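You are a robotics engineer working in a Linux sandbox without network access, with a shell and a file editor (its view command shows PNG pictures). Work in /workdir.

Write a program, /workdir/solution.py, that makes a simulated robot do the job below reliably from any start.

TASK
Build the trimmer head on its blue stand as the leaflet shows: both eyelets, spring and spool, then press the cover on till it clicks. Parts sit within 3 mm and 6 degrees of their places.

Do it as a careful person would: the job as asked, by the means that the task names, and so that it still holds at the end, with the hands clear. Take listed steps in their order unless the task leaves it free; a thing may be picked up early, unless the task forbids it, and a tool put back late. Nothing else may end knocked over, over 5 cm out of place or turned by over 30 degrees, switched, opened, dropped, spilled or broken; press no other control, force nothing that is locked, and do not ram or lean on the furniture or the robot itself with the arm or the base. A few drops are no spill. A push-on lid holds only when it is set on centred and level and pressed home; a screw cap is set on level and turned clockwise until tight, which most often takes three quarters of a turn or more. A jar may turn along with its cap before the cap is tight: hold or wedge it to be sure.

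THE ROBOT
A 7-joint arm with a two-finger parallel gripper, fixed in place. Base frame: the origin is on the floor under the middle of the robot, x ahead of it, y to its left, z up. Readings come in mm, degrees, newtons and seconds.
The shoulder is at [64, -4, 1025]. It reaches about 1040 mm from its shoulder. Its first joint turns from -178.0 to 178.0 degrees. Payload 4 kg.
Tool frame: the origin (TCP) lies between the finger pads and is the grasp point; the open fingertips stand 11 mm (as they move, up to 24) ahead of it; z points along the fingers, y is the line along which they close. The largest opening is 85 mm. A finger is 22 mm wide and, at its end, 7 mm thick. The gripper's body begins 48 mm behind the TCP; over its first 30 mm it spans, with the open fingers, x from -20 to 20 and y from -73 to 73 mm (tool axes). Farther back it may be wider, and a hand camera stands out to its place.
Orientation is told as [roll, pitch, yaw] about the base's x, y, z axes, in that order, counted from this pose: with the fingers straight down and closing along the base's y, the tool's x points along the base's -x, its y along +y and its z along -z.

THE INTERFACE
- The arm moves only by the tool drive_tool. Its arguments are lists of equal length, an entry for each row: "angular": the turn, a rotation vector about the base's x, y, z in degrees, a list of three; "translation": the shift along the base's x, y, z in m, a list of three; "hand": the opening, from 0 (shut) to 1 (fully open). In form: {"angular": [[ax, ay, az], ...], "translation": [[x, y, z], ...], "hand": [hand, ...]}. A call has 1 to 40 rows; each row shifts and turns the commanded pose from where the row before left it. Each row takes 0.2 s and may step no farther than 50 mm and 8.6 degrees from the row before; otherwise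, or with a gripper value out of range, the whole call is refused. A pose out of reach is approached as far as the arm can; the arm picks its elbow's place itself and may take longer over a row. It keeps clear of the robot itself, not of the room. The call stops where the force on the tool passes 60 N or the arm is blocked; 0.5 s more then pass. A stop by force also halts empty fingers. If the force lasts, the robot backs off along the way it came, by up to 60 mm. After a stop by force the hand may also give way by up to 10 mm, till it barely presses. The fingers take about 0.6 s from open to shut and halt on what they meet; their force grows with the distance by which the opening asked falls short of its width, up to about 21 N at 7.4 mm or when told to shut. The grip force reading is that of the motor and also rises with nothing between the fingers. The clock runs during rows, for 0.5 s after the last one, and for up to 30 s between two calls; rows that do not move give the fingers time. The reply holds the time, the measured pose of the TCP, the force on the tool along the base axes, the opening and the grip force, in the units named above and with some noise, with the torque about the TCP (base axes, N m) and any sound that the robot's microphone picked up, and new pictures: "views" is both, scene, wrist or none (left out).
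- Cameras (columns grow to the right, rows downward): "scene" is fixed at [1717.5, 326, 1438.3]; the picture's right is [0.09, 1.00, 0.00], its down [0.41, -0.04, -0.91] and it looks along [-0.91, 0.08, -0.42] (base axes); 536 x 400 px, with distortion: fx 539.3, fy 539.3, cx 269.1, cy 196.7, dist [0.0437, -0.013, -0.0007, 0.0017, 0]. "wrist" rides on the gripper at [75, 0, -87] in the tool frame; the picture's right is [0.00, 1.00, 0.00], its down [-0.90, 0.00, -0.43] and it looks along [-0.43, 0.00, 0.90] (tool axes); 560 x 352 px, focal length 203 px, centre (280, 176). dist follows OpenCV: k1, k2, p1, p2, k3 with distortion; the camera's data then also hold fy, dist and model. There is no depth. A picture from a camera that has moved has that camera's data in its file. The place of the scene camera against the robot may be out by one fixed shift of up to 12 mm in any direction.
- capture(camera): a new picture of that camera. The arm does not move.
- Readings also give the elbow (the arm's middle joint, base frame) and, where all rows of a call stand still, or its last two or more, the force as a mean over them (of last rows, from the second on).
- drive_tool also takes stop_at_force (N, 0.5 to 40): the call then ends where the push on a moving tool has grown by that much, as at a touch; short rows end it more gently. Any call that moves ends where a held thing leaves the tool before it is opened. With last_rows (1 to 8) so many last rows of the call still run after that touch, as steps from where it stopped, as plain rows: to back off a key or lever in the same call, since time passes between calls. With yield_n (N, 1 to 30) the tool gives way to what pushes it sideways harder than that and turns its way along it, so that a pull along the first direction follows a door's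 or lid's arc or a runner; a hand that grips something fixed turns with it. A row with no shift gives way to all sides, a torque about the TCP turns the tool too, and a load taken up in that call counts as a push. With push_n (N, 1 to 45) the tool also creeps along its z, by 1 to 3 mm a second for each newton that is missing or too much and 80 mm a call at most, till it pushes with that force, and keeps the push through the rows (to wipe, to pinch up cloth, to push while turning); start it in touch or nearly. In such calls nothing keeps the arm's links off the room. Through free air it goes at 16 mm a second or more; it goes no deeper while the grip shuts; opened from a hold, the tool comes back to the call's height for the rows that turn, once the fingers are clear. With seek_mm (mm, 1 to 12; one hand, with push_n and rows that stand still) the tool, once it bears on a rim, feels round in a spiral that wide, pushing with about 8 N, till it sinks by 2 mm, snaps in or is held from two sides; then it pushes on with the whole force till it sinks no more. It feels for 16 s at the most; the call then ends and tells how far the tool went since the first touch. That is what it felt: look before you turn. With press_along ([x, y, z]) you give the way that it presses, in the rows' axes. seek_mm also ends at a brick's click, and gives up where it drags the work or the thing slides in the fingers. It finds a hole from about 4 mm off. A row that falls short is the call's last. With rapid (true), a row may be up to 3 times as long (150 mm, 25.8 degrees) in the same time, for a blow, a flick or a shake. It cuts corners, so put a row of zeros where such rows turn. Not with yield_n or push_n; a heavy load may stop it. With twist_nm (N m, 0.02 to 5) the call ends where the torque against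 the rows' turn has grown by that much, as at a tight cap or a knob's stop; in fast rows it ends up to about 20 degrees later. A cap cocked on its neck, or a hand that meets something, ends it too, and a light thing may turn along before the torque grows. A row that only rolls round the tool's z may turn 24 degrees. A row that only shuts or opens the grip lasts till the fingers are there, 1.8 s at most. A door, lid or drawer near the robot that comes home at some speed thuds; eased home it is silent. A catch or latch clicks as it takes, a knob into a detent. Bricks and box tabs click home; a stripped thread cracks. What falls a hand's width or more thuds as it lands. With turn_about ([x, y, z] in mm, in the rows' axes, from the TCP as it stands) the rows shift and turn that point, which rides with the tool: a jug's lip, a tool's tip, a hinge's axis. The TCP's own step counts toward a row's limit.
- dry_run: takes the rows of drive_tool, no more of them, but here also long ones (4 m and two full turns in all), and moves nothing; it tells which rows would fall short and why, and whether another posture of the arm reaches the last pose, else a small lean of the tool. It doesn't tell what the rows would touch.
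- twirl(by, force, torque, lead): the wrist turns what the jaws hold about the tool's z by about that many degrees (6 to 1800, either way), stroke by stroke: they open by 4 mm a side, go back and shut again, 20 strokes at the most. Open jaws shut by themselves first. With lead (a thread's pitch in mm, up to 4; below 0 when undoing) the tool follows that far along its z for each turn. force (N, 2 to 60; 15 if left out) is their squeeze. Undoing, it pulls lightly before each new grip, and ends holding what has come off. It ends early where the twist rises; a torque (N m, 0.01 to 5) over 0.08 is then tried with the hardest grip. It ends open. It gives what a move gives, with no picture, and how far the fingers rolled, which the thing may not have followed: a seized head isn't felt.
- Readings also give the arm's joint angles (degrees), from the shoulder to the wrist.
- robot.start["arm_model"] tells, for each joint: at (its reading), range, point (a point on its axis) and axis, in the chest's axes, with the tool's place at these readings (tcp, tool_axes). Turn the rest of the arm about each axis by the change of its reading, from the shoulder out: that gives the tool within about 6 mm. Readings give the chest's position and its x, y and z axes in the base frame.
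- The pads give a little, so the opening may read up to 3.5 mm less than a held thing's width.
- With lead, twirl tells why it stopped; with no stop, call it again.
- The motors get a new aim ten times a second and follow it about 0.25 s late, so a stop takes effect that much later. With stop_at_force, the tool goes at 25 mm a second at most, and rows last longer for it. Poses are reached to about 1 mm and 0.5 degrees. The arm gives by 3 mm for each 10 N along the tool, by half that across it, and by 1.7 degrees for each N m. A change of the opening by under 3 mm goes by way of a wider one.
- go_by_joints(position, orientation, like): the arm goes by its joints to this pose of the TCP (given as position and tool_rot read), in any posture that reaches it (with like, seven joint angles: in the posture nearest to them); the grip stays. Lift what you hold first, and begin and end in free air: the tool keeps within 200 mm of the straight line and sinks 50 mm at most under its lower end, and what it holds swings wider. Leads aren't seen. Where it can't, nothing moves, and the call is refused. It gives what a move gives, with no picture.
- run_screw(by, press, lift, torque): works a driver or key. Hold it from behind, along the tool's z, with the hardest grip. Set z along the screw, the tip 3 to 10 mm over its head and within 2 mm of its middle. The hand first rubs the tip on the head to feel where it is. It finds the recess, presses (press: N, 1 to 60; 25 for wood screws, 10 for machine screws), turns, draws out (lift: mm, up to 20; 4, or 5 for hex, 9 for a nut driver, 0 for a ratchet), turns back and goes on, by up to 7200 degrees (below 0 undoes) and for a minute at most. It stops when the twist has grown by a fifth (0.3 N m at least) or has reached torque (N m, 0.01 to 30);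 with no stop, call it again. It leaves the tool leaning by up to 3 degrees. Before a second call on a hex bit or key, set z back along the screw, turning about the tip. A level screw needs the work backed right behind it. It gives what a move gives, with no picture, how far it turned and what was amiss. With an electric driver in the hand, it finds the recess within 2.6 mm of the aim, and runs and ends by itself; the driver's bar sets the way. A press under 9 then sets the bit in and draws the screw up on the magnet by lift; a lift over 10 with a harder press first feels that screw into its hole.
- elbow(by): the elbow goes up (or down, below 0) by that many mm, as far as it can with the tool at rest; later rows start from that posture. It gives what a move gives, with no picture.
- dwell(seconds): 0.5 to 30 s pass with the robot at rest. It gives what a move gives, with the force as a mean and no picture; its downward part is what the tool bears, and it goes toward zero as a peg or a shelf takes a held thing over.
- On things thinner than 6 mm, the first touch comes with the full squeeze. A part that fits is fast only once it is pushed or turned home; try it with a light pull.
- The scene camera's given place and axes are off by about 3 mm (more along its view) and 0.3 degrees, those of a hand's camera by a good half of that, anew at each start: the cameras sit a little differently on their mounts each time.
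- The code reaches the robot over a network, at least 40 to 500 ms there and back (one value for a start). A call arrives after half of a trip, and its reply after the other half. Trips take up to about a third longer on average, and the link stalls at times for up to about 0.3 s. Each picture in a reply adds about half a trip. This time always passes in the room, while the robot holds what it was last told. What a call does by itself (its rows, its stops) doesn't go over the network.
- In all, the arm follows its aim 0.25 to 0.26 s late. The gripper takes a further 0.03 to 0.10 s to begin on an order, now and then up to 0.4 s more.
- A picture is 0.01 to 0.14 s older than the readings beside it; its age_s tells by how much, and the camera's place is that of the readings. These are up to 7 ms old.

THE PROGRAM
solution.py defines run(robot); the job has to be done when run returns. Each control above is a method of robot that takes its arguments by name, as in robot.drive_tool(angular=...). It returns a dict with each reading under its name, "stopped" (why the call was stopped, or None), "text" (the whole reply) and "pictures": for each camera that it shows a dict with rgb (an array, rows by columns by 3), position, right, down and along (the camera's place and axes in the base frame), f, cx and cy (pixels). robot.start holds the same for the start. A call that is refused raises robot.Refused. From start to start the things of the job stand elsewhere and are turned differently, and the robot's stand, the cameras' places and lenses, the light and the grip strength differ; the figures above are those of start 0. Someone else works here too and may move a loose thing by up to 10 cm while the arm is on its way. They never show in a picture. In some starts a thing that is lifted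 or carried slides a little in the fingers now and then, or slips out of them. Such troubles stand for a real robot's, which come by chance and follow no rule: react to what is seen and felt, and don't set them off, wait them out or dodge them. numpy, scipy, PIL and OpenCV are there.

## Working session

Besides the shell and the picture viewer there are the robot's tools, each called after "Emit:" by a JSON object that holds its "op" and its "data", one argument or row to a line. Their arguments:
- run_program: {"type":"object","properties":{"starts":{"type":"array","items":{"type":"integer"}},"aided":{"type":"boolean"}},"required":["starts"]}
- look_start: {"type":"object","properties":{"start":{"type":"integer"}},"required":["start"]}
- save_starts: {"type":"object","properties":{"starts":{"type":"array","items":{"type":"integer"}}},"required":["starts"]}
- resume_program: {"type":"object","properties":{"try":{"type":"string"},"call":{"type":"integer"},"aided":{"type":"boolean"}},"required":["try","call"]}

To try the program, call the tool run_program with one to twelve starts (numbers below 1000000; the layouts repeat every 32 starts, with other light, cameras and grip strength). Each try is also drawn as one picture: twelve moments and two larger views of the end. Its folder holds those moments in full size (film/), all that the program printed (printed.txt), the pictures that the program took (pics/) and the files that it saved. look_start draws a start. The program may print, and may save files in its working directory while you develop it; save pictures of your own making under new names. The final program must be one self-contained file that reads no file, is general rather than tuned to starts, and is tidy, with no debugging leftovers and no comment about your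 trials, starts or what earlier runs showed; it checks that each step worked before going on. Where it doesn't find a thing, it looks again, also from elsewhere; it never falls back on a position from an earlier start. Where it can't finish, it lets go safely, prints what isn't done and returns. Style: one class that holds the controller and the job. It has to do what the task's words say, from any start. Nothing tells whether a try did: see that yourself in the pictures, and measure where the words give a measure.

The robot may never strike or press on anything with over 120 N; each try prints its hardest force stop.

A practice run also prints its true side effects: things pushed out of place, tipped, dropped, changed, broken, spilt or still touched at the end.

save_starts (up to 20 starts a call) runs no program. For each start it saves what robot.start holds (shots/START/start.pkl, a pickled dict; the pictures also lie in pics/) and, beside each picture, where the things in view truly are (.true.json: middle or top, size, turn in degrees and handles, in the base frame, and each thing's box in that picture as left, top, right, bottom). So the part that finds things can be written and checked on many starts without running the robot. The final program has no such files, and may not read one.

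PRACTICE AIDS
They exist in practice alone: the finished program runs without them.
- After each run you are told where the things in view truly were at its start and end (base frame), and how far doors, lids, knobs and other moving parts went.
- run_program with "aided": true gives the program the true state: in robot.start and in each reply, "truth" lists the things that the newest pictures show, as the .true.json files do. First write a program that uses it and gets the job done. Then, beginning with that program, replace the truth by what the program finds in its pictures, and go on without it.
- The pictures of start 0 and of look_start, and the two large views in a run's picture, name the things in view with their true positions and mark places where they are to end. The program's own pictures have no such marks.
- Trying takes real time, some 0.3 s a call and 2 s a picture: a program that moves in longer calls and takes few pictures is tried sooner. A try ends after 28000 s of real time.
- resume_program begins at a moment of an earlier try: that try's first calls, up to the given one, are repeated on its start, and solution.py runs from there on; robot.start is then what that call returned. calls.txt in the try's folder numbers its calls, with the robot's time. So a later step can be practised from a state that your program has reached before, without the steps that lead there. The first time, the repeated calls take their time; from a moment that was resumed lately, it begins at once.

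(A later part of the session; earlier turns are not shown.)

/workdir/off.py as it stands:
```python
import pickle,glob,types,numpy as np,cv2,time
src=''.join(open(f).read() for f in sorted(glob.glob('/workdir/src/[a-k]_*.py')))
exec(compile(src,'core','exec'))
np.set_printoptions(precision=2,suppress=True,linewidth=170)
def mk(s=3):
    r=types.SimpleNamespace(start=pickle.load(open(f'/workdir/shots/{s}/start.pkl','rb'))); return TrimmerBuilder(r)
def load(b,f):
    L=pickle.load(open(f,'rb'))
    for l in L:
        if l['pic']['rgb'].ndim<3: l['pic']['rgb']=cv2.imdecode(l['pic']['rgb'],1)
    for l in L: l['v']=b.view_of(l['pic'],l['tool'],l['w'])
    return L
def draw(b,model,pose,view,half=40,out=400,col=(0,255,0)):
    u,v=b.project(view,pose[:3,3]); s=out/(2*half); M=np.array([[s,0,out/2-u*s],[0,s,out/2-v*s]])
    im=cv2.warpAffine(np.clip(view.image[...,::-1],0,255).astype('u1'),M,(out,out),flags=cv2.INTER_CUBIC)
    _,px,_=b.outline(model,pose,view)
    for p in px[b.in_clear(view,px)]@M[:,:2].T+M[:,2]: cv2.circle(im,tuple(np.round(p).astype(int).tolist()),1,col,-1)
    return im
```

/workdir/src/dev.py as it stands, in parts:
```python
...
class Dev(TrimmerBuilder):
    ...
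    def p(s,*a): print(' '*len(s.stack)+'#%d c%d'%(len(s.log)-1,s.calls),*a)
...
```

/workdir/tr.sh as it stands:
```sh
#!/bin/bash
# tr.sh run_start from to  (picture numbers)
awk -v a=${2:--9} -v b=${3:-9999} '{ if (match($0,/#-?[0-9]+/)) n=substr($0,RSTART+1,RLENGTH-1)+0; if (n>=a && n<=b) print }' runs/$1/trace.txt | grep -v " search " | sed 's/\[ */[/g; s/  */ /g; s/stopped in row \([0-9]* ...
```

Emit:
{"op": "run_program", "data": {
  "starts": [7,34,14,33,37,3,64,68,70,75,76,77],
  "aided": true
}}

```text
start 7: the program ran to its end; ended at 622 s after 309 calls; force stops 0; side effects: none; picture: runs/016_start7/film.png
truly, at the start (base frame, mm): trimmer head stand middle [555.0, 319.0, 846.0], turned 132.0 degrees; line eyelet middle [442.0, 279.0, 809.0], turned 174.0 degrees; line eyelet middle [496.0, 154.0, 809.0], turned -154.0 degrees; feed spring middle [747.0, -24.0, 815.0], turned 56.0 degrees; line spool middle [713.0, 152.0, 835.0], turned 138.0 degrees; head cover middle [821.0, 64.0, 823.0], turned -153.0 degrees; blue head parts tray middle [713.0, 99.0, 810.0], turned -49.0 degrees
truly, at the end (base frame, mm): trimmer head stand middle [515.0, 314.0, 846.0], turned 133.0 degrees; line eyelet middle [480.0, 353.0, 873.0], turned -47.0 degrees; line spool middle [516.0, 314.0, 881.0], turned 121.0 degrees; head cover middle [515.0, 314.0, 885.0], turned -47.0 degrees; filing kit lid middle [763.0, 335.0, 826.0], turned to -0.0 degrees (shut 0.0, open 120.0); file handle middle [749.0, 380.0, 814.0], turned -48.0 degrees; filing kit pack middle [764.0, 335.0, 808.0], turned -47.0 degrees; round file middle [800.0, 359.0, 812.0], turned 133.0 degrees; round file middle [806.0, 365.0, 812.0], turned 133.0 degrees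; flat file middle [816.0, 365.0, 817.0], turned -47.0 degrees; depth gauge middle [802.0, 287.0, 805.0], turned -45.0 degrees; left guide roller middle [815.0, 315.0, 809.0], turned to -36000.0 degrees (shut -36000.0, open 36000.0); roller guide middle [825.0, 305.0, 808.0], turned -47.0 degrees; right guide roller middle [834.0, 295.0, 809.0], turned to -36000.0 degrees (shut -36000.0, open 36000.0); blue head parts tray middle [712.0, 99.0, 810.0], turned -49.0 degrees; trimmer head leaflet middle [276.0, 492.0, 933.0], turned -46.0 degrees
truly, parts that move: filing kit lid turns from 0 (shut) to 120 (open) degrees: -0 at the start, -0 to -0 on the way, -0 at the end; left guide roller turns from -36000 (shut) to 36000 (open) degrees: -36000 at the start, -36000 to -36000 on the way, -36000 at the end; right guide roller turns from -36000 (shut) to 36000 (open) degrees: -36000 at the start, -36000 to -36000 on the way, -36000 at the end
 done 5 calls 309 pics 66 real 781

start 34: the program ran to its end; ended at 478 s after 265 calls; force stops 0; side effects: none; picture: runs/016_start34/film.png
truly, at the start (base frame, mm): trimmer head stand middle [454.0, 398.0, 846.0], turned -139.0 degrees; line eyelet middle [520.0, 481.0, 809.0], turned 75.0 degrees; line eyelet middle [728.0, 293.0, 809.0], turned -66.0 degrees; feed spring middle [630.0, 201.0, 815.0], turned 71.0 degrees; line spool middle [612.0, 290.0, 835.0], turned -47.0 degrees; head cover middle [720.0, 170.0, 824.0], turned -47.0 degrees; trimmer head leaflet middle [245.0, 668.0, 933.0], turned -47.0 degrees
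truly, at the end (base frame, mm): trimmer head stand middle [454.0, 398.0, 846.0], turned -139.0 degrees; line eyelet middle [493.0, 432.0, 873.0], turned 41.0 degrees; line spool middle [453.0, 398.0, 881.0], turned -37.0 degrees; head cover middle [454.0, 398.0, 885.0], turned 41.0 degrees; filing kit lid middle [728.0, 441.0, 826.0], turned to -0.0 degrees (shut 0.0, open 120.0); file handle middle [714.0, 486.0, 814.0], turned -48.0 degrees; filing kit pack middle [728.0, 442.0, 808.0], turned -47.0 degrees; blue head parts tray middle [649.0, 214.0, 810.0], turned -47.0 degrees; round file middle [765.0, 465.0, 812.0], turned 133.0 degrees; depth gauge middle [767.0, 393.0, 805.0], turned -45.0 degrees; round file middle [770.0, 471.0, 812.0], turned 133.0 degrees; flat file middle [780.0, 472.0, 817.0], turned -47.0 degrees; left guide roller middle [780.0, 421.0, 809.0], turned to -36000.0 degrees (shut -36000.0, open 36000.0); roller guide middle [789.0, 411.0, 808.0], turned -47.0 degrees; right guide roller middle [799.0, 401.0, 809.0], turned to -36000.0 degrees (shut -36000.0, open 36000.0); flange nut middle [838.0, 273.0, 804.0], turned -45.0 degrees
truly, parts that move: filing kit lid turns from 0 (shut) to 120 (open) degrees: -0 at the start, -0 to -0 on the way, -0 at the end; left guide roller turns from -36000 (shut) to 36000 (open) degrees: -36000 at the start, -36000 to -36000 on the way, -36000 at the end; right guide roller turns from -36000 (shut) to 36000 (open) degrees: -36000 at the start, -36000 to -36000 on the way, -36000 at the end
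 done 5 calls 265 pics 53 real 608

start 14: the program ran to its end; ended at 784 s after 390 calls; force stops 0; side effects: none; picture: runs/016_start14/film.png
truly, at the start (base frame, mm): trimmer head stand middle [510.0, 237.0, 846.0], turned -38.0 degrees; line eyelet middle [662.0, 218.0, 809.0], turned 101.0 degrees; line eyelet middle [599.0, -23.0, 809.0], turned 74.0 degrees; feed spring middle [623.0, 187.0, 811.0], turned -95.0 degrees; line spool middle [710.0, 84.0, 835.0], turned 83.0 degrees; head cover middle [860.0, 42.0, 820.0], turned -44.0 degrees; blue head parts tray middle [721.0, 25.0, 810.0], turned -45.0 degrees; filing kit lid middle [763.0, 264.0, 826.0], turned to -0.0 degrees (shut 0.0, open 120.0); file handle middle [749.0, 309.0, 814.0], turned -48.0 degrees; filing kit pack middle [764.0, 265.0, 808.0], turned -47.0 degrees; depth gauge middle [803.0, 216.0, 805.0], turned -45.0 degrees; round file middle [800.0, 289.0, 812.0], turned 133.0 degrees; left guide roller middle [815.0, 244.0, 809.0], turned to -36000.0 degrees (shut -36000.0, open 36000.0); round file middle [806.0, 294.0, 812.0], turned 133.0 degrees; roller guide middle [825.0, 234.0, 808.0], turned -47.0 degrees; flat file middle [816.0, 295.0, 817.0], turned -47.0 degrees
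truly, at the end (base frame, mm): trimmer head stand middle [510.0, 237.0, 846.0], turned -38.0 degrees; line eyelet middle [551.0, 205.0, 873.0], turned 142.0 degrees; line spool middle [510.0, 237.0, 881.0], turned 101.0 degrees; head cover middle [510.0, 237.0, 885.0], turned -38.0 degrees; file handle middle [749.0, 309.0, 814.0], turned -48.0 degrees; filing kit lid middle [763.0, 264.0, 826.0], turned to -0.0 degrees (shut 0.0, open 120.0); filing kit pack middle [764.0, 265.0, 808.0], turned -47.0 degrees; round file middle [800.0, 289.0, 812.0], turned 133.0 degrees; round file middle [806.0, 294.0, 812.0], turned 133.0 degrees; flat file middle [816.0, 295.0, 817.0], turned -47.0 degrees; depth gauge middle [803.0, 216.0, 805.0], turned -45.0 degrees; left guide roller middle [815.0, 244.0, 809.0], turned to -36000.0 degrees (shut -36000.0, open 36000.0); roller guide middle [825.0, 234.0, 808.0], turned -47.0 degrees; right guide roller middle [834.0, 224.0, 809.0], turned to -36000.0 degrees (shut -36000.0, open 36000.0); trimmer head leaflet middle [238.0, 507.0, 933.0], turned -39.0 degrees; tuning screwdriver middle [425.0, 609.0, 803.0], turned -50.0 degrees
truly, parts that move: filing kit lid turns from 0 (shut) to 120 (open) degrees: -0 at the start, -0 to -0 on the way, -0 at the end; left guide roller turns from -36000 (shut) to 36000 (open) degrees: -36000 at the start, -36000 to -36000 on the way, -36000 at the end; right guide roller turns from -36000 (shut) to 36000 (open) degrees: -36000 at the start, -36000 to -36000 on the way, -36000 at the end
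Setback: the housing is not where it was. done 5 calls 390 pics 69 real 873

start 33: the program ran to its end; ended at 491 s after 269 calls; force stops 0; side effects: none; picture: runs/016_start33/film.png
truly, at the start (base frame, mm): trimmer head stand middle [370.0, 366.0, 846.0], turned 34.0 degrees; line eyelet middle [530.0, 100.0, 809.0], turned -83.0 degrees; line eyelet middle [622.0, 70.0, 813.0], turned 40.0 degrees; feed spring middle [424.0, 215.0, 811.0], turned 103.0 degrees; line spool middle [530.0, 225.0, 835.0], turned -35.0 degrees; head cover middle [735.0, 159.0, 822.0], turned 107.0 degrees; trimmer head leaflet middle [126.0, 687.0, 933.0], turned -37.0 degrees
truly, at the end (base frame, mm): trimmer head stand middle [370.0, 366.0, 846.0], turned 34.0 degrees; line eyelet middle [327.0, 337.0, 873.0], turned 34.0 degrees; line eyelet middle [413.0, 395.0, 873.0], turned -146.0 degrees; line spool middle [371.0, 366.0, 881.0], turned -27.0 degrees; head cover middle [370.0, 366.0, 885.0], turned -147.0 degrees; filing kit lid middle [657.0, 441.0, 826.0], turned to -0.0 degrees (shut 0.0, open 120.0); blue head parts tray middle [604.0, 202.0, 810.0], turned -45.0 degrees; file handle middle [643.0, 486.0, 814.0], turned -48.0 degrees; filing kit pack middle [657.0, 441.0, 808.0], turned -47.0 degrees; depth gauge middle [696.0, 393.0, 805.0], turned -45.0 degrees; round file middle [694.0, 465.0, 812.0], turned 133.0 degrees; left guide roller middle [709.0, 421.0, 809.0], turned to -36000.0 degrees (shut -36000.0, open 36000.0); round file middle [700.0, 471.0, 812.0], turned 133.0 degrees; flat file middle [709.0, 472.0, 817.0], turned -47.0 degrees; roller guide middle [719.0, 411.0, 808.0], turned -47.0 degrees; right guide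 roller middle [728.0, 401.0, 809.0], turned to -36000.0 degrees (shut -36000.0, open 36000.0)
truly, parts that move: filing kit lid turns from 0 (shut) to 120 (open) degrees: -0 at the start, -0 to -0 on the way, -0 at the end; left guide roller turns from -36000 (shut) to 36000 (open) degrees: -36000 at the start, -36000 to -36000 on the way, -36000 at the end; right guide roller turns from -36000 (shut) to 36000 (open) degrees: -36000 at the start, -36000 to -36000 on the way, -36000 at the end
 done 5 calls 269 pics 52 real 593

start 37: the program ran to its end; ended at 501 s after 282 calls; force stops 0; side effects: none; picture: runs/016_start37/film.png
truly, at the start (base frame, mm): trimmer head stand middle [561.0, 307.0, 846.0], turned 138.0 degrees; line eyelet middle [703.0, 256.0, 809.0], turned -141.0 degrees; line eyelet middle [617.0, 207.0, 809.0], turned -173.0 degrees; feed spring middle [921.0, 48.0, 811.0], turned -66.0 degrees; line spool middle [722.0, 115.0, 835.0], turned -77.0 degrees; head cover middle [815.0, -6.0, 823.0], turned -35.0 degrees; blue head parts tray middle [737.0, 56.0, 810.0], turned -45.0 degrees
truly, at the end (base frame, mm): trimmer head stand middle [561.0, 307.0, 846.0], turned 138.0 degrees; line eyelet middle [599.0, 272.0, 873.0], turned 138.0 degrees; line spool middle [560.0, 306.0, 881.0], turned -66.0 degrees; head cover middle [561.0, 307.0, 885.0], turned -42.0 degrees; file handle middle [784.0, 345.0, 814.0], turned -48.0 degrees; filing kit lid middle [799.0, 300.0, 826.0], turned to -0.0 degrees (shut 0.0, open 120.0); filing kit pack middle [799.0, 300.0, 808.0], turned -47.0 degrees; round file middle [835.0, 324.0, 812.0], turned 133.0 degrees; round file middle [841.0, 329.0, 812.0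], turned 133.0 degrees; flat file middle [851.0, 330.0, 817.0], turned -47.0 degrees; depth gauge middle [838.0, 252.0, 805.0], turned -45.0 degrees; roller guide middle [860.0, 270.0, 808.0], turned -47.0 degrees; trimmer head leaflet middle [301.0, 525.0, 933.0], turned -42.0 degrees; tuning screwdriver middle [460.0, 645.0, 803.0], turned -50.0 degrees; blue head parts tray middle [737.0, 56.0, 810.0], turned -45.0 degrees; combination wrench middle [504.0, 719.0, 807.0], turned -39.0 degrees
truly, parts that move: filing kit lid turns from 0 (shut) to 120 (open) degrees: -0 at the start, -0 to -0 on the way, -0 at the end; left guide roller turns from -36000 (shut) to 36000 (open) degrees: -36000 at the start, -36000 to -36000 on the way, -36000 at the end; right guide roller turns from -36000 (shut) to 36000 (open) degrees: -36000 at the start, -36000 to -36000 on the way, -36000 at the end
Setback: the spool slipped out of the fingers. done 5 calls 282 pics 63 real 653

start 3: the program ran to its end; ended at 742 s after 441 calls; force stops 0; side effects: none; picture: runs/016_start3/film.png
truly, at the start (base frame, mm): trimmer head stand middle [525.0, 367.0, 846.0], turned 140.0 degrees; line eyelet middle [896.0, 126.0, 809.0], turned -55.0 degrees; line eyelet middle [689.0, 329.0, 809.0], turned -79.0 degrees; feed spring middle [560.0, 191.0, 815.0], turned -136.0 degrees; line spool middle [701.0, 215.0, 835.0], turned 44.0 degrees; head cover middle [750.0, 29.0, 821.0], turned -112.0 degrees
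truly, at the end (base frame, mm): trimmer head stand middle [525.0, 367.0, 846.0], turned 140.0 degrees; line eyelet middle [486.0, 401.0, 873.0], turned -40.0 degrees; line spool middle [525.0, 366.0, 881.0], turned 55.0 degrees; head cover middle [525.0, 367.0, 885.0], turned -40.0 degrees; filing kit lid middle [763.0, 406.0, 826.0], turned to -0.0 degrees (shut 0.0, open 120.0); file handle middle [749.0, 451.0, 814.0], turned -48.0 degrees; filing kit pack middle [764.0, 406.0, 808.0], turned -47.0 degrees; round file middle [800.0, 430.0, 812.0], turned 133.0 degrees; depth gauge middle [802.0, 358.0, 805.0], turned -45.0 degrees; round file middle [806.0, 435.0, 812.0], turned 133.0 degrees; flat file middle [815.0, 436.0, 817.0], turned -47.0 degrees; left guide roller middle [815.0, 386.0, 809.0], turned to -36000.0 degrees (shut -36000.0, open 36000.0); roller guide middle [825.0, 376.0, 808.0], turned -47.0 degrees; right guide roller middle [834.0, 365.0, 809.0], turned to -36000.0 degrees (shut -36000.0, open 36000.0); blue head parts tray middle [702.0, 153.0, 810.0], turned -44.0 degrees; flange nut middle [873.0, 237.0, 804.0], turned -45.0 degrees
truly, parts that move: filing kit lid turns from 0 (shut) to 120 (open) degrees: -0 at the start, -0 to -0 on the way, -0 at the end; left guide roller turns from -36000 (shut) to 36000 (open) degrees: -36000 at the start, -36000 to -36000 on the way, -36000 at the end; right guide roller turns from -36000 (shut) to 36000 (open) degrees: -36000 at the start, -36000 to -36000 on the way, -36000 at the end
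Setback: the spool sits askew in the fingers. Setback: the spool slipped out of the fingers. Setback: the spool sits askew in the fingers. done 5 calls 441 pics 94 real 894

start 64: the program ran to its end; ended at 572 s after 347 calls; force stops 0; side effects: none; picture: runs/016_start64/film.png
truly, at the start (base frame, mm): trimmer head stand middle [473.0, 510.0, 846.0], turned 156.0 degrees; line eyelet middle [637.0, 244.0, 813.0], turned -2.0 degrees; line eyelet middle [673.0, 123.0, 809.0], turned 154.0 degrees; feed spring middle [863.0, 156.0, 811.0], turned -70.0 degrees; line spool middle [626.0, 367.0, 835.0], turned 135.0 degrees; head cover middle [724.0, 300.0, 821.0], turned 131.0 degrees; blue head parts tray middle [675.0, 273.0, 810.0], turned -45.0 degrees
truly, at the end (base frame, mm): trimmer head stand middle [473.0, 510.0, 846.0], turned 156.0 degrees; line eyelet middle [521.0, 488.0, 873.0], turned -24.0 degrees; line spool middle [472.0, 509.0, 881.0], turned 156.0 degrees; head cover middle [473.0, 510.0, 885.0], turned 156.0 degrees; file handle middle [714.0, 557.0, 814.0], turned -48.0 degrees; trimmer head leaflet middle [199.0, 727.0, 933.0], turned -46.0 degrees; filing kit lid middle [728.0, 512.0, 826.0], turned to -0.0 degrees (shut 0.0, open 120.0); filing kit pack middle [728.0, 512.0, 808.0], turned -47.0 degrees; round file middle [765.0, 536.0, 812.0], turned 133.0 degrees; flat file middle [780.0, 542.0, 817.0], turned -47.0 degrees; tuning screwdriver middle [390.0, 857.0, 803.0], turned -50.0 degrees; depth gauge middle [767.0, 464.0, 805.0], turned -45.0 degrees; left guide roller middle [780.0, 492.0, 809.0], turned to -36000.0 degrees (shut -36000.0, open 36000.0); roller guide middle [789.0, 482.0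, 808.0], turned -47.0 degrees; blue head parts tray middle [675.0, 272.0, 810.0], turned -45.0 degrees; right guide roller middle [799.0, 471.0, 809.0], turned to -36000.0 degrees (shut -36000.0, open 36000.0)
truly, parts that move: filing kit lid turns from 0 (shut) to 120 (open) degrees: -0 at the start, -0 to -0 on the way, -0 at the end; left guide roller turns from -36000 (shut) to 36000 (open) degrees: -36000 at the start, -36000 to -36000 on the way, -36000 at the end; right guide roller turns from -36000 (shut) to 36000 (open) degrees: -36000 at the start, -36000 to -36000 on the way, -36000 at the end
Setback: the cover slipped out of the fingers. done 5 calls 347 pics 68 real 727

start 68: the program ran to its end; ended at 1106 s after 591 calls; force stops 0; side effects: none; picture: runs/016_start68/film.png
truly, at the start (base frame, mm): trimmer head stand middle [479.0, 294.0, 846.0], turned 63.0 degrees; line eyelet middle [636.0, 270.0, 809.0], turned 89.0 degrees; line eyelet middle [650.0, 54.0, 813.0], turned -18.0 degrees; feed spring middle [543.0, 202.0, 811.0], turned 65.0 degrees; line spool middle [693.0, 168.0, 835.0], turned 82.0 degrees; head cover middle [835.0, -12.0, 821.0], turned 93.0 degrees; blue head parts tray middle [711.0, 95.0, 810.0], turned -45.0 degrees
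truly, at the end (base frame, mm): trimmer head stand middle [501.0, 367.0, 846.0], turned 62.0 degrees; line eyelet middle [525.0, 413.0, 873.0], turned 62.0 degrees; line eyelet middle [477.0, 320.0, 873.0], turned -118.0 degrees; line spool middle [501.0, 366.0, 881.0], turned 128.0 degrees; head cover middle [501.0, 367.0, 885.0], turned 62.0 degrees; file handle middle [749.0, 380.0, 814.0], turned -48.0 degrees; filing kit lid middle [763.0, 335.0, 826.0], turned to -0.0 degrees (shut 0.0, open 120.0); filing kit pack middle [764.0, 335.0, 808.0], turned -48.0 degrees; round file middle [800.0, 359.0, 812.0], turned 133.0 degrees; round file middle [806.0, 364.0, 812.0], turned 132.0 degrees; flat file middle [816.0, 365.0, 817.0], turned -48.0 degrees; depth gauge middle [803.0, 287.0, 805.0], turned -45.0 degrees; left guide roller middle [816.0, 315.0, 809.0], turned to -36000.0 degrees (shut -36000.0, open 36000.0); roller guide middle [825.0, 305.0, 808.0], turned -48.0 degrees; right guide roller middle [834.0, 294.0, 809.0], turned to -36000.0 degrees (shut -36000.0, open 36000.0); blue head parts tray middle [711.0, 95.0, 810.0], turned -45.0 degrees
truly, parts that move: filing kit lid turns from 0 (shut) to 120 (open) degrees: -0 at the start, -0 to -0 on the way, -0 at the end; right guide roller turns from -36000 (shut) to 36000 (open) degrees: -36000 at the start, -36000 to -36000 on the way, -36000 at the end; left guide roller turns from -36000 (shut) to 36000 (open) degrees: -36000 at the start, -36000 to -36000 on the way, -36000 at the end
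Setback: the spool slipped out of the fingers. Setback: the cover slipped out of the fingers. Setback: the housing is not where it was. Setback: the housing is not where it was. Setback: the housing is not where it was. While putting the part down, the cover slipped out of the fingers. done 5 calls 591 pics 133 real 1283

start 70: the program ran to its end; ended at 490 s after 276 calls; force stops 0; side effects: none; picture: runs/016_start70/film.png
truly, at the start (base frame, mm): trimmer head stand middle [378.0, 296.0, 846.0], turned 2.0 degrees; line eyelet middle [457.0, 421.0, 809.0], turned -81.0 degrees; line eyelet middle [495.0, 348.0, 809.0], turned -105.0 degrees; feed spring middle [571.0, 13.0, 811.0], turned 84.0 degrees; line spool middle [563.0, 206.0, 835.0], turned -45.0 degrees; head cover middle [725.0, 110.0, 821.0], turned 106.0 degrees; blue head parts tray middle [605.0, 131.0, 810.0], turned -45.0 degrees
truly, at the end (base frame, mm): trimmer head stand middle [393.0, 323.0, 846.0], turned 2.0 degrees; line eyelet middle [341.0, 321.0, 873.0], turned -178.0 degrees; line spool middle [393.0, 323.0, 881.0], turned -13.0 degrees; head cover middle [393.0, 323.0, 885.0], turned -179.0 degrees; filing kit lid middle [657.0, 370.0, 826.0], turned to -0.0 degrees (shut 0.0, open 120.0); file handle middle [643.0, 415.0, 814.0], turned -48.0 degrees; filing kit pack middle [657.0, 371.0, 808.0], turned -47.0 degrees; round file middle [694.0, 395.0, 812.0], turned 133.0 degrees; round file middle [700.0, 400.0, 812.0], turned 133.0 degrees; depth gauge middle [696.0, 322.0, 805.0], turned -45.0 degrees; flat file middle [709.0, 401.0, 817.0], turned -47.0 degrees; left guide roller middle [709.0, 350.0, 809.0], turned to -36000.0 degrees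 (shut -36000.0, open 36000.0); roller guide middle [719.0, 340.0, 808.0], turned -47.0 degrees; right guide roller middle [728.0, 330.0, 809.0], turned to -36000.0 degrees (shut -36000.0, open 36000.0); blue head parts tray middle [604.0, 131.0, 810.0], turned -45.0 degrees; trimmer head leaflet middle [175.0, 558.0, 933.0], turned -44.0 degrees
truly, parts that move: filing kit lid turns from 0 (shut) to 120 (open) degrees: -0 at the start, -0 to -0 on the way, -0 at the end; right guide roller turns from -36000 (shut) to 36000 (open) degrees: -36000 at the start, -36000 to -36000 on the way, -36000 at the end; left guide roller turns from -36000 (shut) to 36000 (open) degrees: -36000 at the start, -36000 to -36000 on the way, -36000 at the end
 done 5 calls 276 pics 58 real 636

start 75: the program ran to its end; ended at 488 s after 266 calls; force stops 0; side effects: none; picture: runs/016_start75/film.png
truly, at the start (base frame, mm): trimmer head stand middle [530.0, 426.0, 846.0], turned -127.0 degrees; line eyelet middle [561.0, 248.0, 809.0], turned 24.0 degrees; line eyelet middle [652.0, 340.0, 809.0], turned -62.0 degrees; feed spring middle [616.0, 317.0, 811.0], turned 45.0 degrees; line spool middle [731.0, 218.0, 835.0], turned -134.0 degrees; head cover middle [807.0, 118.0, 823.0], turned -26.0 degrees; blue head parts tray middle [746.0, 202.0, 810.0], turned -45.0 degrees
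truly, at the end (base frame, mm): trimmer head stand middle [530.0, 426.0, 846.0], turned -127.0 degrees; line eyelet middle [561.0, 468.0, 873.0], turned -127.0 degrees; line spool middle [529.0, 426.0, 881.0], turned -111.0 degrees; head cover middle [530.0, 426.0, 885.0], turned 54.0 degrees; filing kit lid middle [798.0, 441.0, 826.0], turned to -0.0 degrees (shut 0.0, open 120.0); file handle middle [784.0, 486.0, 814.0], turned -48.0 degrees; filing kit pack middle [799.0, 442.0, 808.0], turned -47.0 degrees; round file middle [835.0, 465.0, 812.0], turned 133.0 degrees; round file middle [841.0, 471.0, 812.0], turned 133.0 degrees; depth gauge middle [838.0, 393.0, 805.0], turned -45.0 degrees; flat file middle [851.0, 472.0, 817.0], turned -47.0 degrees; left guide roller middle [851.0, 421.0, 809.0], turned to -36000.0 degrees (shut -36000.0, open 36000.0); blue head parts tray middle [747.0, 201.0, 810.0], turned -45.0 degrees; roller guide middle [860.0, 411.0, 808.0], turned -47.0 degrees; right guide roller middle [870.0, 401.0, 809.0], turned to -36000.0 degrees (shut -36000.0, open 36000.0); trimmer head leaflet middle [292.0, 644.0, 933.0], turned -47.0 degrees
truly, parts that move: filing kit lid turns from 0 (shut) to 120 (open) degrees: -0 at the start, -0 to -0 on the way, -0 at the end; left guide roller turns from -36000 (shut) to 36000 (open) degrees: -36000 at the start, -36000 to -36000 on the way, -36000 at the end; right guide roller turns from -36000 (shut) to 36000 (open) degrees: -36000 at the start, -36000 to -36000 on the way, -36000 at the end
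 done 5 calls 266 pics 52 real 624

start 76: the program ran to its end; ended at 509 s after 291 calls; force stops 0; side effects: none; picture: runs/016_start76/film.png
truly, at the start (base frame, mm): trimmer head stand middle [456.0, 377.0, 846.0], turned -44.0 degrees; line eyelet middle [601.0, 317.0, 813.0], turned -31.0 degrees; line eyelet middle [828.0, 220.0, 809.0], turned 121.0 degrees; feed spring middle [666.0, 90.0, 815.0], turned -29.0 degrees; line spool middle [640.0, 259.0, 835.0], turned 127.0 degrees; head cover middle [731.0, 151.0, 824.0], turned -46.0 degrees; blue head parts tray middle [660.0, 193.0, 810.0], turned -46.0 degrees; flange nut middle [838.0, 273.0, 804.0], turned -45.0 degrees; filing kit lid middle [728.0, 441.0, 826.0], turned to -0.0 degrees (shut 0.0, open 120.0); depth gauge middle [767.0, 393.0, 805.0], turned -45.0 degrees; flange nut middle [863.0, 234.0, 804.0], turned -25.0 degrees
truly, at the end (base frame, mm): trimmer head stand middle [456.0, 377.0, 846.0], turned -44.0 degrees; line eyelet middle [493.0, 341.0, 873.0], turned -44.0 degrees; line spool middle [456.0, 377.0, 881.0], turned 143.0 degrees; head cover middle [456.0, 377.0, 885.0], turned -44.0 degrees; trimmer head leaflet middle [257.0, 642.0, 933.0], turned -42.0 degrees; file handle middle [714.0, 486.0, 814.0], turned -48.0 degrees; filing kit lid middle [728.0, 441.0, 826.0], turned to -0.0 degrees (shut 0.0, open 120.0); filing kit pack middle [728.0, 442.0, 808.0], turned -47.0 degrees; round file middle [765.0, 465.0, 812.0], turned 133.0 degrees; round file middle [770.0, 471.0, 812.0], turned 133.0 degrees; flat file middle [780.0, 472.0, 817.0], turned -47.0 degrees; depth gauge middle [767.0, 393.0, 805.0], turned -45.0 degrees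; left guide roller middle [780.0, 421.0, 809.0], turned to -36000.0 degrees (shut -36000.0, open 36000.0); blue head parts tray middle [660.0, 193.0, 810.0], turned -46.0 degrees; roller guide middle [789.0, 411.0, 808.0], turned -47.0 degrees; right guide roller middle [799.0, 401.0, 809.0], turned to -36000.0 degrees (shut -36000.0, open 36000.0)
truly, parts that move: filing kit lid turns from 0 (shut) to 120 (open) degrees: -0 at the start, -0 to -0 on the way, -0 at the end; left guide roller turns from -36000 (shut) to 36000 (open) degrees: -36000 at the start, -36000 to -36000 on the way, -36000 at the end; right guide roller turns from -36000 (shut) to 36000 (open) degrees: -36000 at the start, -36000 to -36000 on the way, -36000 at the end
 done 5 calls 291 pics 53 real 630

start 77: the program ran to its end; ended at 622 s after 353 calls; force stops 0; side effects: none; picture: runs/016_start77/film.png
truly, at the start (base frame, mm): trimmer head stand middle [489.0, 281.0, 846.0], turned -43.0 degrees; line eyelet middle [701.0, 177.0, 809.0], turned 2.0 degrees; line eyelet middle [574.0, 77.0, 813.0], turned -142.0 degrees; feed spring middle [416.0, 225.0, 811.0], turned 53.0 degrees; line spool middle [631.0, 114.0, 835.0], turned -48.0 degrees; head cover middle [802.0, -35.0, 822.0], turned 68.0 degrees; trimmer head leaflet middle [219.0, 538.0, 933.0], turned -50.0 degrees; tuning screwdriver middle [390.0, 644.0, 803.0], turned -50.0 degrees; thick round file middle [216.0, 754.0, 803.0], turned -42.0 degrees
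truly, at the end (base frame, mm): trimmer head stand middle [489.0, 281.0, 846.0], turned -43.0 degrees; line eyelet middle [528.0, 246.0, 873.0], turned 137.0 degrees; line spool middle [489.0, 281.0, 881.0], turned -30.0 degrees; head cover middle [489.0, 281.0, 885.0], turned 137.0 degrees; filing kit lid middle [728.0, 300.0, 826.0], turned to -0.0 degrees (shut 0.0, open 120.0); file handle middle [714.0, 345.0, 814.0], turned -48.0 degrees; filing kit pack middle [728.0, 300.0, 808.0], turned -47.0 degrees; depth gauge middle [767.0, 252.0, 805.0], turned -45.0 degrees; round file middle [765.0, 324.0, 812.0], turned 133.0 degrees; round file middle [770.0, 329.0, 812.0], turned 133.0 degrees; left guide roller middle [780.0, 280.0, 809.0], turned to -36000.0 degrees (shut -36000.0, open 36000.0); flat file middle [780.0, 330.0, 817.0], turned -47.0 degrees; roller guide middle [790.0, 269.0, 808.0], turned -47.0 degrees; right guide roller middle [799.0, 259.0, 809.0], turned to -36000.0 degrees (shut -36000.0, open 36000.0); blue head parts tray middle [668.0, 37.0, 810.0], turned -48.0 degrees; flange nut middle [838.0, 131.0, 804.0], turned -45.0 degrees
truly, parts that move: filing kit lid turns from 0 (shut) to 120 (open) degrees: -0 at the start, -0 to -0 on the way, -0 at the end; left guide roller turns from -36000 (shut) to 36000 (open) degrees: -36000 at the start, -36000 to -36000 on the way, -36000 at the end; right guide roller turns from -36000 (shut) to 36000 (open) degrees: -36000 at the start, -36000 to -36000 on the way, -36000 at the end
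Setback: the fingers met something beside the eyelet. done 5 calls 353 pics 76 real 749
```

```bash
cd /workdir; cat > sb.sh <<'E'
#!/bin/bash
# sb.sh run_start N : N lines before each setback and M after
grep -v " last \| tabs \| look_round\| survey$\|seated" runs/$1/trace.txt | grep -B${2:-5} -A${3:-3} "^Setback\|^While" | sed 's/\[ */[/g; s/  */ /g; s/stopped in row \([0-9]*\): the force on the tool changed.*/touch r\1/; s/^ //; s/: the held thing.*//' | cut -c1-${W:-140}
E
chmod +x sb.sh; ./sb.sh 016_start14 5 1; echo; ./sb.sh 016_start3 4 3; echo;  ./sb.sh 016_start77 4 1
```

```text
#48 c296 held w 56.2 [3.1 0. 12.8] [861.6 42. 837.7] y-44.5 t2.5 ERR [3.1 0.4 -37.3] yaw -0.5 tilt2
#48 c296 insert
#49 c299 check_grip cover sup 0.90 [512.5 235.1 949.4] y-38.3 t6.6 ERR [1.4 -0.3 -0.5] yaw -0.3 tilt6
#49 c299 hover w 56.2 [1. 0.5 18.3] [512.5 235.1 949.4] y-38.3 t6.6 ERR [1.4 -0.3 -0.5] yaw -0.3 tilt6
#49 c299 check_housing housing sup 0.19 [511.1 236.6 881.6] y-37.8 t0.0 ERR [1.1 -0.4 -0.4] yaw 0.2 tilt0
Setback: the housing is not where it was.
#49 c299 set_down

#44 c224 take spool slant 0 turn -165 d23 True [700.7 215.9 864.3] y0.0 t0.1 ERR [-0.3 0.9 -1.2] yaw -44.0 tilt0
#45 c233 held w 43.7 [-0.2 0. 0.1] [700.7 216. 864.4] y0.0 t0.1 ERR [0.7 -0. -39.1] yaw -39.0 tilt0
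#45 c233 insert
#46 c236 check_grip spool sup 0.54 [524.9 368.8 978.2] y19.5 t0.5 ERR [0.1 1. -1.3] yaw -39.5 tilt0
Setback: the spool sits askew in the fingers.
#46 c236 set_down
#46 c241 stop [700.4 215.9 864.9] F [1.6, -0.4, 0.6] w 43.7 touch r22
#46 c241 release [700.2 215.9 864.8] y0.1 t0.2 ERR [0.2 -0.1 -0.7] yaw -38.9 tilt0 F [1.6, -0.4, 0.6] rel [232.1 -1.9 -17.4]
--
#54 c263 inspect housing sup 0.84 [524.6 367.4 882.2] y-40.4 t0.0 ERR [-0.4 0.4 0.2] yaw -0.4 tilt0
#56 c269 inspect spool sup 0.75 [700.1 217.2 864.5] y0.1 t0.2 ERR [0.1 1.1 -1. ] yaw -38.9 tilt0
#56 c269 take spool slant 0 turn -165 d23 True [700.1 217.2 864.5] y0.1 t0.2 ERR [0.1 1.1 -1. ] yaw -38.9 tilt0
#57 c279 LOST [699.4 217.9 903.3] F [0.2, 0.9, -0.5] w 85.2 
Setback: the spool slipped out of the fingers.
#63 c292 survey cover sup 0.87 [747. 29.9 840. ] y0.0 t0.0 ERR [-3. 0.9 1. ] yaw -68.0 tilt5
#63 c292 survey spool sup 0.80 [699.4 217.9 863.2] y0.0 t0.0 ERR [0.4 0.9 -2.3] yaw -35.0 tilt0
#63 c292 survey housing sup 0.69 [524.6 367.4 882.2] y-40.4 t0.0 ERR [-0.4 0.4 0.2] yaw -0.4 tilt0
--
#67 c305 take spool slant 0 turn -165 d23 True [698.8 218.4 864.3] y-0.0 t0.1 ERR [-0.3 1.4 -1.2] yaw -35.0 tilt0
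#68 c319 held w 43.3 [-0.4 0. 0.3] [698.8 218.5 864.3] y-0.0 t0.1 ERR [-0.2 -0.5 -38.2] yaw -35.0 tilt0
#68 c319 insert
#69 c322 check_grip spool sup 0.55 [525.3 367.4 979.9] y19.4 t0.7 ERR [0.5 1.8 -0.6] yaw -34.6 tilt0
Setback: the spool sits askew in the fingers.
#69 c322 set_down
#69 c327 stop [699.8 218.8 871.8] F [0.2, -0.8, -0.4] w 43.3 touch r17
#69 c327 release [699.4 218.7 871.5] y0.2 t0.3 ERR [-0.7 -0.3 -1. ] yaw -33.8 tilt2 F [0.2, -0.8, -0.4] rel [229.6 0.5 -10.7]

Done: measuring the housing.
#21 c68 inspect eyelet sup 0.90 [575. 78.1 820.2] y37.6 t0.0 ERR [1. 1.1 -1.8] yaw -0.4 tilt0
#21 c68 take eyelet slant 10 turn -90 d9 True [575. 78.1 820.2] y37.6 t0.0 ERR [1. 1.1 -1.8] yaw -0.4 tilt0
#22 c76 stop [572.7 81.9 849.1] F [-0.1, 0.3, 0.4] w 25.8 touch r4
Setback: the fingers met something beside the eyelet.
#28 c90 survey cover sup 0.79 [807.1 -35.9 835.2] y0.0 t0.0 ERR [5.1 -0.9 -4.8] yaw -68.0 tilt4
```

```bash
cd /workdir && ./sb.sh 016_start68 6 3; echo; ./sb.sh 016_start64 3 4; echo; ./sb.sh 016_start37 3 3
```

```text
Done: spring.
#44 c218 inspect spool sup 0.77 [693. 166.9 863.9] y0.0 t0.1 ERR [-0.1 -1.1 -1.6] yaw -82.0 tilt0
#44 c218 take spool slant 0 turn -165 d23 True [693. 166.9 863.9] y0.0 t0.1 ERR [-0.1 -1.1 -1.6] yaw -82.0 tilt0
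#45 c231 held w 43.7 [0.7 0. -0. ] [692.9 167. 864.1] y0.0 t0.1 ERR [-2.1 1. -39.4] yaw -82.0 tilt0
#45 c231 insert
#45 c233 LOST [691.3 166.6 978.1] F [-0.4, -0.3, 0.4] w 85.5 
Setback: the spool slipped out of the fingers.
#51 c246 survey cover sup 0.78 [834. -12. 842.1] y0.0 t0.0 ERR [-1. 0. 3.1] yaw 87.0 tilt5
#51 c246 survey spool sup 0.23 [691.3 166.6 863.2] y0.0 t0.0 ERR [-4.7 7.6 -2.3] yaw 82.0 tilt0
#51 c246 placed spool [692. 156. 867.2] y0.0 t0.0 ERR [-4. -3. 1.7] yaw 82.0 tilt0
--
Done: spool.
#61 c297 inspect cover sup 0.94 [835.5 -15. 838.7] y0.3 t4.8 ERR [-0.3 -1.8 -0.3] yaw 87.3 tilt5
#65 c309 take cover slant 16 turn -75 d14 True [835.6 -15. 839. ] y-86.9 t5.0 ERR [-0.2 -1.6 0.1] yaw 0.1 tilt5
#66 c327 held w 56.2 [3.7 0. 10.8] [835.4 -15. 838.8] y-86.9 t4.8 ERR [-1.4 -1.7 -35.2] yaw 0.1 tilt5
#66 c327 insert
#66 c329 LOST [813.5 -16.4 966.7] F [-0.3, 0.6, -0.5] w 85.2 
Setback: the cover slipped out of the fingers.
#72 c342 survey cover sup 0.54 [813.5 -16.4 838.2] y0.0 t0.0 ERR [-10.5 -4.4 -0.8] yaw 77.0 tilt6
#74 c351 inspect housing sup 0.85 [500.7 365.6 882.2] y62.0 t0.0 ERR [-0.3 -1.4 0.2] yaw -0.0 tilt0
#76 c357 inspect cover sup 0.93 [824.4 -14.3 838.6] y0.4 t5.6 ERR [-0.7 -1. -0.3] yaw 77.4 tilt6
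#80 c369 take cover slant 16 turn -105 d14 True [824.5 -14.4 838.9] y-77.4 t5.6 ERR [-0.6 -1. 0. ] yaw -0.4 tilt6
#81 c380 held w 56.0 [2.8 0. 10.5] [824.4 -14.4 838.7] y-77.4 t5.6 ERR [-0.7 0. -35.3] yaw 0.6 tilt6
#81 c380 insert
#82 c383 check_grip cover sup 0.85 [503.1 361.2 948.7] y-118.0 t3.2 ERR [-0.7 -1.1 -0.3] yaw 0.0 tilt3
#82 c383 hover w 56.0 [1. 1.1 19.5] [503.1 361.2 948.7] y-118.0 t3.2 ERR [-0.7 -1.1 -0.3] yaw 0.0 tilt3
#82 c383 check_housing housing sup 0.30 [500.7 365.6 882.2] y62.0 t0.0 ERR [-0.3 -1.4 0.2] yaw -0.0 tilt0
Setback: the housing is not where it was.
#82 c383 set_down
#82 c388 stop [818.5 -12.3 857.1] F [0.1, 0.3, 0.5] w 56.0 touch r17
#82 c388 release [823.7 -12.2 838.3] y-77.6 t8.2 ERR [-0.5 -0.8 -0.6] yaw 0.4 tilt6 F [0.1, 0.3, 0.5] rel [-181.9 -462.6 -43.9]
--
#96 c430 take cover slant 16 turn -105 d14 True [822.9 -12.4 839.2] y-77.2 t6.0 ERR [-0.2 -0.8 0.3] yaw 0.8 tilt6
#97 c446 held w 55.9 [2.9 0. 10.3] [822.8 -12.3 839. ] y-77.2 t5.9 ERR [-1.3 0.2 -34.9] yaw 0.8 tilt6
#97 c446 insert
#98 c449 check_grip cover sup 0.85 [498.9 363.1 958.2] y-117.7 t0.2 ERR [-0.1 -0.9 0.2] yaw 0.3 tilt0
#98 c449 hover w 55.9 [4.2 1. 10.8] [498.9 363.1 958.2] y-117.7 t0.2 ERR [-0.1 -0.9 0.2] yaw 0.3 tilt0
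#98 c449 check_housing housing sup 0.26 [500.8 365.3 882.2] y62.0 t0.0 ERR [-0.2 -1.7 0.2] yaw 0.0 tilt0
Setback: the housing is not where it was.
#98 c449 set_down
#98 c454 stop [819. -12.8 851.2] F [0.1, -0.7, 0.7] w 55.9 touch r20
#98 c454 release [825.4 -13.3 841.5] y-77.4 t5.5 ERR [1.5 -1.9 2.6] yaw 0.6 tilt6 F [0.1, -0.7, 0.7] rel [-182.1 -464.2 -40.7]
--
#112 c496 take cover slant 16 turn -105 d14 True [824.1 -13.1 839. ] y-77.6 t5.9 ERR [-0. -1.6 0.1] yaw 0.4 tilt6
#113 c513 held w 55.9 [3. 0. 11.] [823.9 -13. 838.8] y-77.5 t5.8 ERR [-2.2 -0.6 -36.1] yaw 0.5 tilt6
#113 c513 insert
#114 c516 check_grip cover sup 0.84 [502.5 362.2 948.5] y-117.9 t1.9 ERR [-0. -1.5 0.5] yaw 0.1 tilt2
#114 c516 hover w 55.9 [2. 1.1 17.1] [502.5 362.2 948.5] y-117.9 t1.9 ERR [-0. -1.5 0.5] yaw 0.1 tilt2
#114 c516 check_housing housing sup 0.29 [500.8 365.5 882.2] y61.9 t0.0 ERR [-0.2 -1.5 0.2] yaw -0.1 tilt0
Setback: the housing is not where it was.
#114 c516 set_down
#114 c519 LOST [704.2 111.5 977.2] F [-0.3, -1.0, -0.4] w 85.3 
While putting the part down, the cover slipped out of the fingers.
#120 c532 survey cover sup 0.05 [704.4 111. 838.2] y0.0 t0.0 ERR [-18.6 26. -2.8] yaw -32.0 tilt2
#120 c532 placed cover [720. 84. 842.2] y0.0 t0.0 ERR [-3. -1. 1.2] yaw -32.0 tilt2
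#122 c541 inspect housing sup 0.85 [500.7 365.3 882.2] y62.0 t0.0 ERR [-0.3 -1.7 0.2] yaw -0.0 tilt0

#49 c274 insert
#49 c276 OFF [2.5 1.3 14.2] j [27.8, 61.2, 2.2, 27.8, 4.7, 82.8, -0.5] [722.2 302.7 928.7] F [0.7, -0.1, -0.1] w 85.1 
#49 c276 LOST [722.2 302.7 928.7] F [0.7, -0.1, -0.1] w 85.1 
Setback: the cover slipped out of the fingers.
#49 c277 OFF [-1.9 -0.3 -12.2] j [27.8, 57.4, 2.3, 19.5, 4.7, 95.5, 0.8] [698.5 292.4 1017.6] F [0.3, -0.5, -0.4] w 85.1 
#49 c278 OFF [-1.3 -2. -9.2] j [-10.8, 5.4, 24.5, 93.4, -4.1, 57.4, 4.2] [465.8 -256.5 1115.8] F [-0.6, 0.0, -0.5] w 85.1 
#49 c279 OFF [-1.1 -1.7 -9.2] j [-10.7, 5.4, 24.5, 93.4, -3.8, 57.4, 4.0] [466. -256.2 1115.8] F [0.4, 0.1, 0.4] w 85.1 
#55 c289 survey cover sup 0.54 [719.7 301.4 837.8] y0.0 t0.0 ERR [-6.3 -5.6 -1.2] yaw 41.0 tilt6

#37 c162 inspect spool sup 0.77 [721.4 114.2 864.1] y0.0 t0.2 ERR [-0.6 -0.7 -1.4] yaw 77.0 tilt0
#37 c162 take spool slant 0 turn -165 d23 True [721.4 114.2 864.1] y0.0 t0.2 ERR [-0.6 -0.7 -1.4] yaw 77.0 tilt0
#38 c178 LOST [721.8 115. 902.2] F [0.0, -0.4, 0.4] w 85.3 
Setback: the spool slipped out of the fingers.
#44 c191 survey cover sup 0.82 [812.9 -5.7 844.5] y0.0 t0.0 ERR [-2.1 0.3 3.5] yaw 35.0 tilt4
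#44 c191 survey spool sup 0.69 [721.9 115. 862.9] y0.0 t0.0 ERR [-2.1 -1. -2.6] yaw 80.0 tilt0
#44 c191 survey housing sup 0.63 [560. 305.6 881.9] y-41.6 t0.0 ERR [-1. -1.4 -0.1] yaw 0.4 tilt0
```

```bash
cd /workdir && ./tr.sh 016_start68 0 40 | grep -v seated | head -32; for n in cover spool housing eyelet spring; do echo -n "$n: "; grep -h " inspect $n sup" runs/016_*/trace.txt | awk '{print $6}' | sort -n | awk '{a[NR]=$1} END{for(i=1;i<=NR;i++) if(i<=14||i%12==0) printf "%s ",a[i]; print ""}'; done;  for n in cover spool; do echo -n "grip $n: "; grep -h " check_grip $n sup" runs/016_*/trace.txt | awk '{print $6}' | sort -n | tr '\n' ' '; echo; done
```

```text
#4 c15 placed cover [834. -12. 842.1] y0.0 t0.0 ERR [-1. 0. 3.1] yaw 87.0 tilt5
#4 c15 placed spool [691. 167. 867.1] y0.0 t0.0 ERR [-2. -1. 1.6] yaw -82.0 tilt0
#4 c15 placed housing [477. 292. 886.1] y60.0 t0.0 ERR [-2. -2. 4.1] yaw -3.0 tilt0
#6 c22 inspect housing sup 0.04 [465.1 274.8 876.7] y137.6 t0.0 ERR [-35.9 -92.2 -5.3] yaw 75.6 tilt0
#6 c22 look_round
#12 c41 inspect housing sup 0.84 [500.4 365.7 885.1] y62.1 t0.0 ERR [-0.6 -1.3 3.1] yaw 0.1 tilt0
#18 c60 cal [0.4 -1.4 2.6 -0.1 0. -0. ] [500.6 365.3 882.2] y62.1 t0.0 ERR [-0.4 -1.7 0.2] yaw 0.1 tilt0 board True [0.97, 0.85, 0.86, 0.85, 0.81, 0.8
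Done: measuring the housing.
#18 c60 look_round
#27 c89 inspect eyelet sup 0.90 [635.3 268.6 819.5] y89.6 t0.0 ERR [-0.7 -1.4 1.5] yaw 0.6 tilt0
#27 c89 take eyelet slant 0 turn 90 d11 True [635.3 268.6 819.5] y89.6 t0.0 ERR [-0.7 -1.4 1.5] yaw 0.6 tilt0
#28 c93 last eyelet 0.66 [635.3 268.6 817.5]
#28 c99 held w 10.3 [-0.7 0. 14. ] [635.3 268.5 817.9] y88.5 t0.0 ERR [-0.7 -0.5 -39.1] yaw -0.5 tilt0
#28 c99 insert
#29 c102 hover w 10.3 [-0.7 0. 14. ] [522.9 412.2 921. ] y62.0 t0.1 ERR [-0.1 0.2 0. ] yaw 0.0 tilt0
#29 c102 check_housing housing sup 0.86 [500.6 365.3 882.2] y62.1 t0.0 ERR [-0.4 -1.7 0.2] yaw 0.1 tilt0
#29 c111 stop [525.5 411.9 896.1] F [0.6, -0.4, 0.1] w 10.3 touch r17
#29 c111 release [524.9 412.3 882.1] y62.5 t0.4 ERR [-0.1 0.4 0.1] yaw 0.5 tilt0 F [0.6, -0.4, 0.1] rel [53. 0.6 -0.1]
#31 c121 inspect housing sup 0.84 [500.6 365.4 882.2] y62.0 t0.0 ERR [-0.4 -1.6 0.2] yaw 0.0 tilt0
#32 c124 inspect eyelet sup 0.19 [546.7 201.4 819.9] y171.3 t0.0 ERR [-103.3 147.4 -2.1] yaw 9.3 tilt0
#33 c127 inspect eyelet sup 0.87 [649.5 53.1 820.4] y162.6 t0.0 ERR [-0.5 -0.9 -1.6] yaw 0.6 tilt0
#33 c127 take eyelet slant 0 turn 90 d9 True [649.5 53.1 820.4] y162.6 t0.0 ERR [-0.5 -0.9 -1.6] yaw 0.6 tilt0
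#34 c131 last eyelet 0.71 [649.5 54.1 824.4]
#34 c138 held w 9.9 [0.7 0. 15.5] [649.3 53. 821.9] y162.0 t0.0 ERR [0.3 -3. -39.1] yaw -0.0 tilt0
#34 c138 insert
#35 c141 hover w 9.9 [0.7 0. 15.5] [475.5 318.6 923.6] y62.4 t0.4 ERR [-1.6 0.6 0.6] yaw 0.4 tilt1
#35 c141 check_housing housing sup 0.72 [500.6 365.4 882.2] y62.0 t0.0 ERR [-0.4 -1.6 0.2] yaw 0.0 tilt0
#35 c150 stop [476.1 319.4 915.3] F [0.1, 0.0, 0.6] w 9.9 touch r6
#35 c160 stop [474.3 320. 915.1] F [0.2, 1.3, -0.2] w 9.9 touch r6
#35 c169 stop [476.1 320.7 913.4] F [-2.2, 1.8, 1.2] w 9.9 touch r6
#35 c170 stop [475.3 320.9 897.5] F [-3.4, 1.9, 0.6] w 9.9 touch r13
#35 c170 release [475.9 320.6 882. ] y62.2 t0.3 ERR [-1.1 0.7 0. ] yaw 0.2 tilt1 F [-3.4, 1.9, 0.6] rel [-51.1 0.8 -0.1]
cover: 0.83 0.83 0.84 0.84 0.84 0.84 0.85 0.86 0.86 0.87 0.88 0.90 0.91 0.91 0.94 
spool: 0.73 0.75 0.75 0.76 0.76 0.76 0.76 0.77 0.77 0.77 0.78 0.79 0.79 0.80 
housing: 0.04 0.19 0.30 0.62 0.68 0.70 0.78 0.80 0.80 0.81 0.81 0.81 0.81 0.82 0.83 0.85 0.85 0.86 0.88 
eyelet: 0.19 0.34 0.43 0.43 0.84 0.85 0.85 0.87 0.87 0.87 0.88 0.88 0.89 0.89 0.91 
spring: 0.91 0.92 0.93 0.93 0.94 0.95 0.96 0.96 0.96 0.96 0.96 0.96 
grip cover: 0.78 0.81 0.82 0.82 0.83 0.84 0.84 0.85 0.85 0.85 0.86 0.87 0.88 0.88 0.89 0.90 
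grip spool: 0.54 0.55 0.56 0.57 0.61 0.61 0.61 0.62 0.62 0.66 0.66 0.66 0.68 0.72 
```

```bash
cd /workdir && cat > t7.py <<'E'
from off import *
b=mk(3); ims=[]
for run,i,part in (('016_start3',46,'spool'),('016_start3',55,'spool'),('016_start14',49,'cover')):
    L=load(b,f'runs/{run}/log.pkl'); l=L[i]; b.camera_fix=l['fix']; p=getattr(b,part)
    pose=l['tool']@l['in_hand'] if l['held'] else L[i+2]['poses'][part]
    ims.append(draw(b,p.edges,pose,l['v'],130,450))
cv2.imwrite('v/a.png',np.hstack(ims))
E
python t7.py
```

```text
(no output)
```

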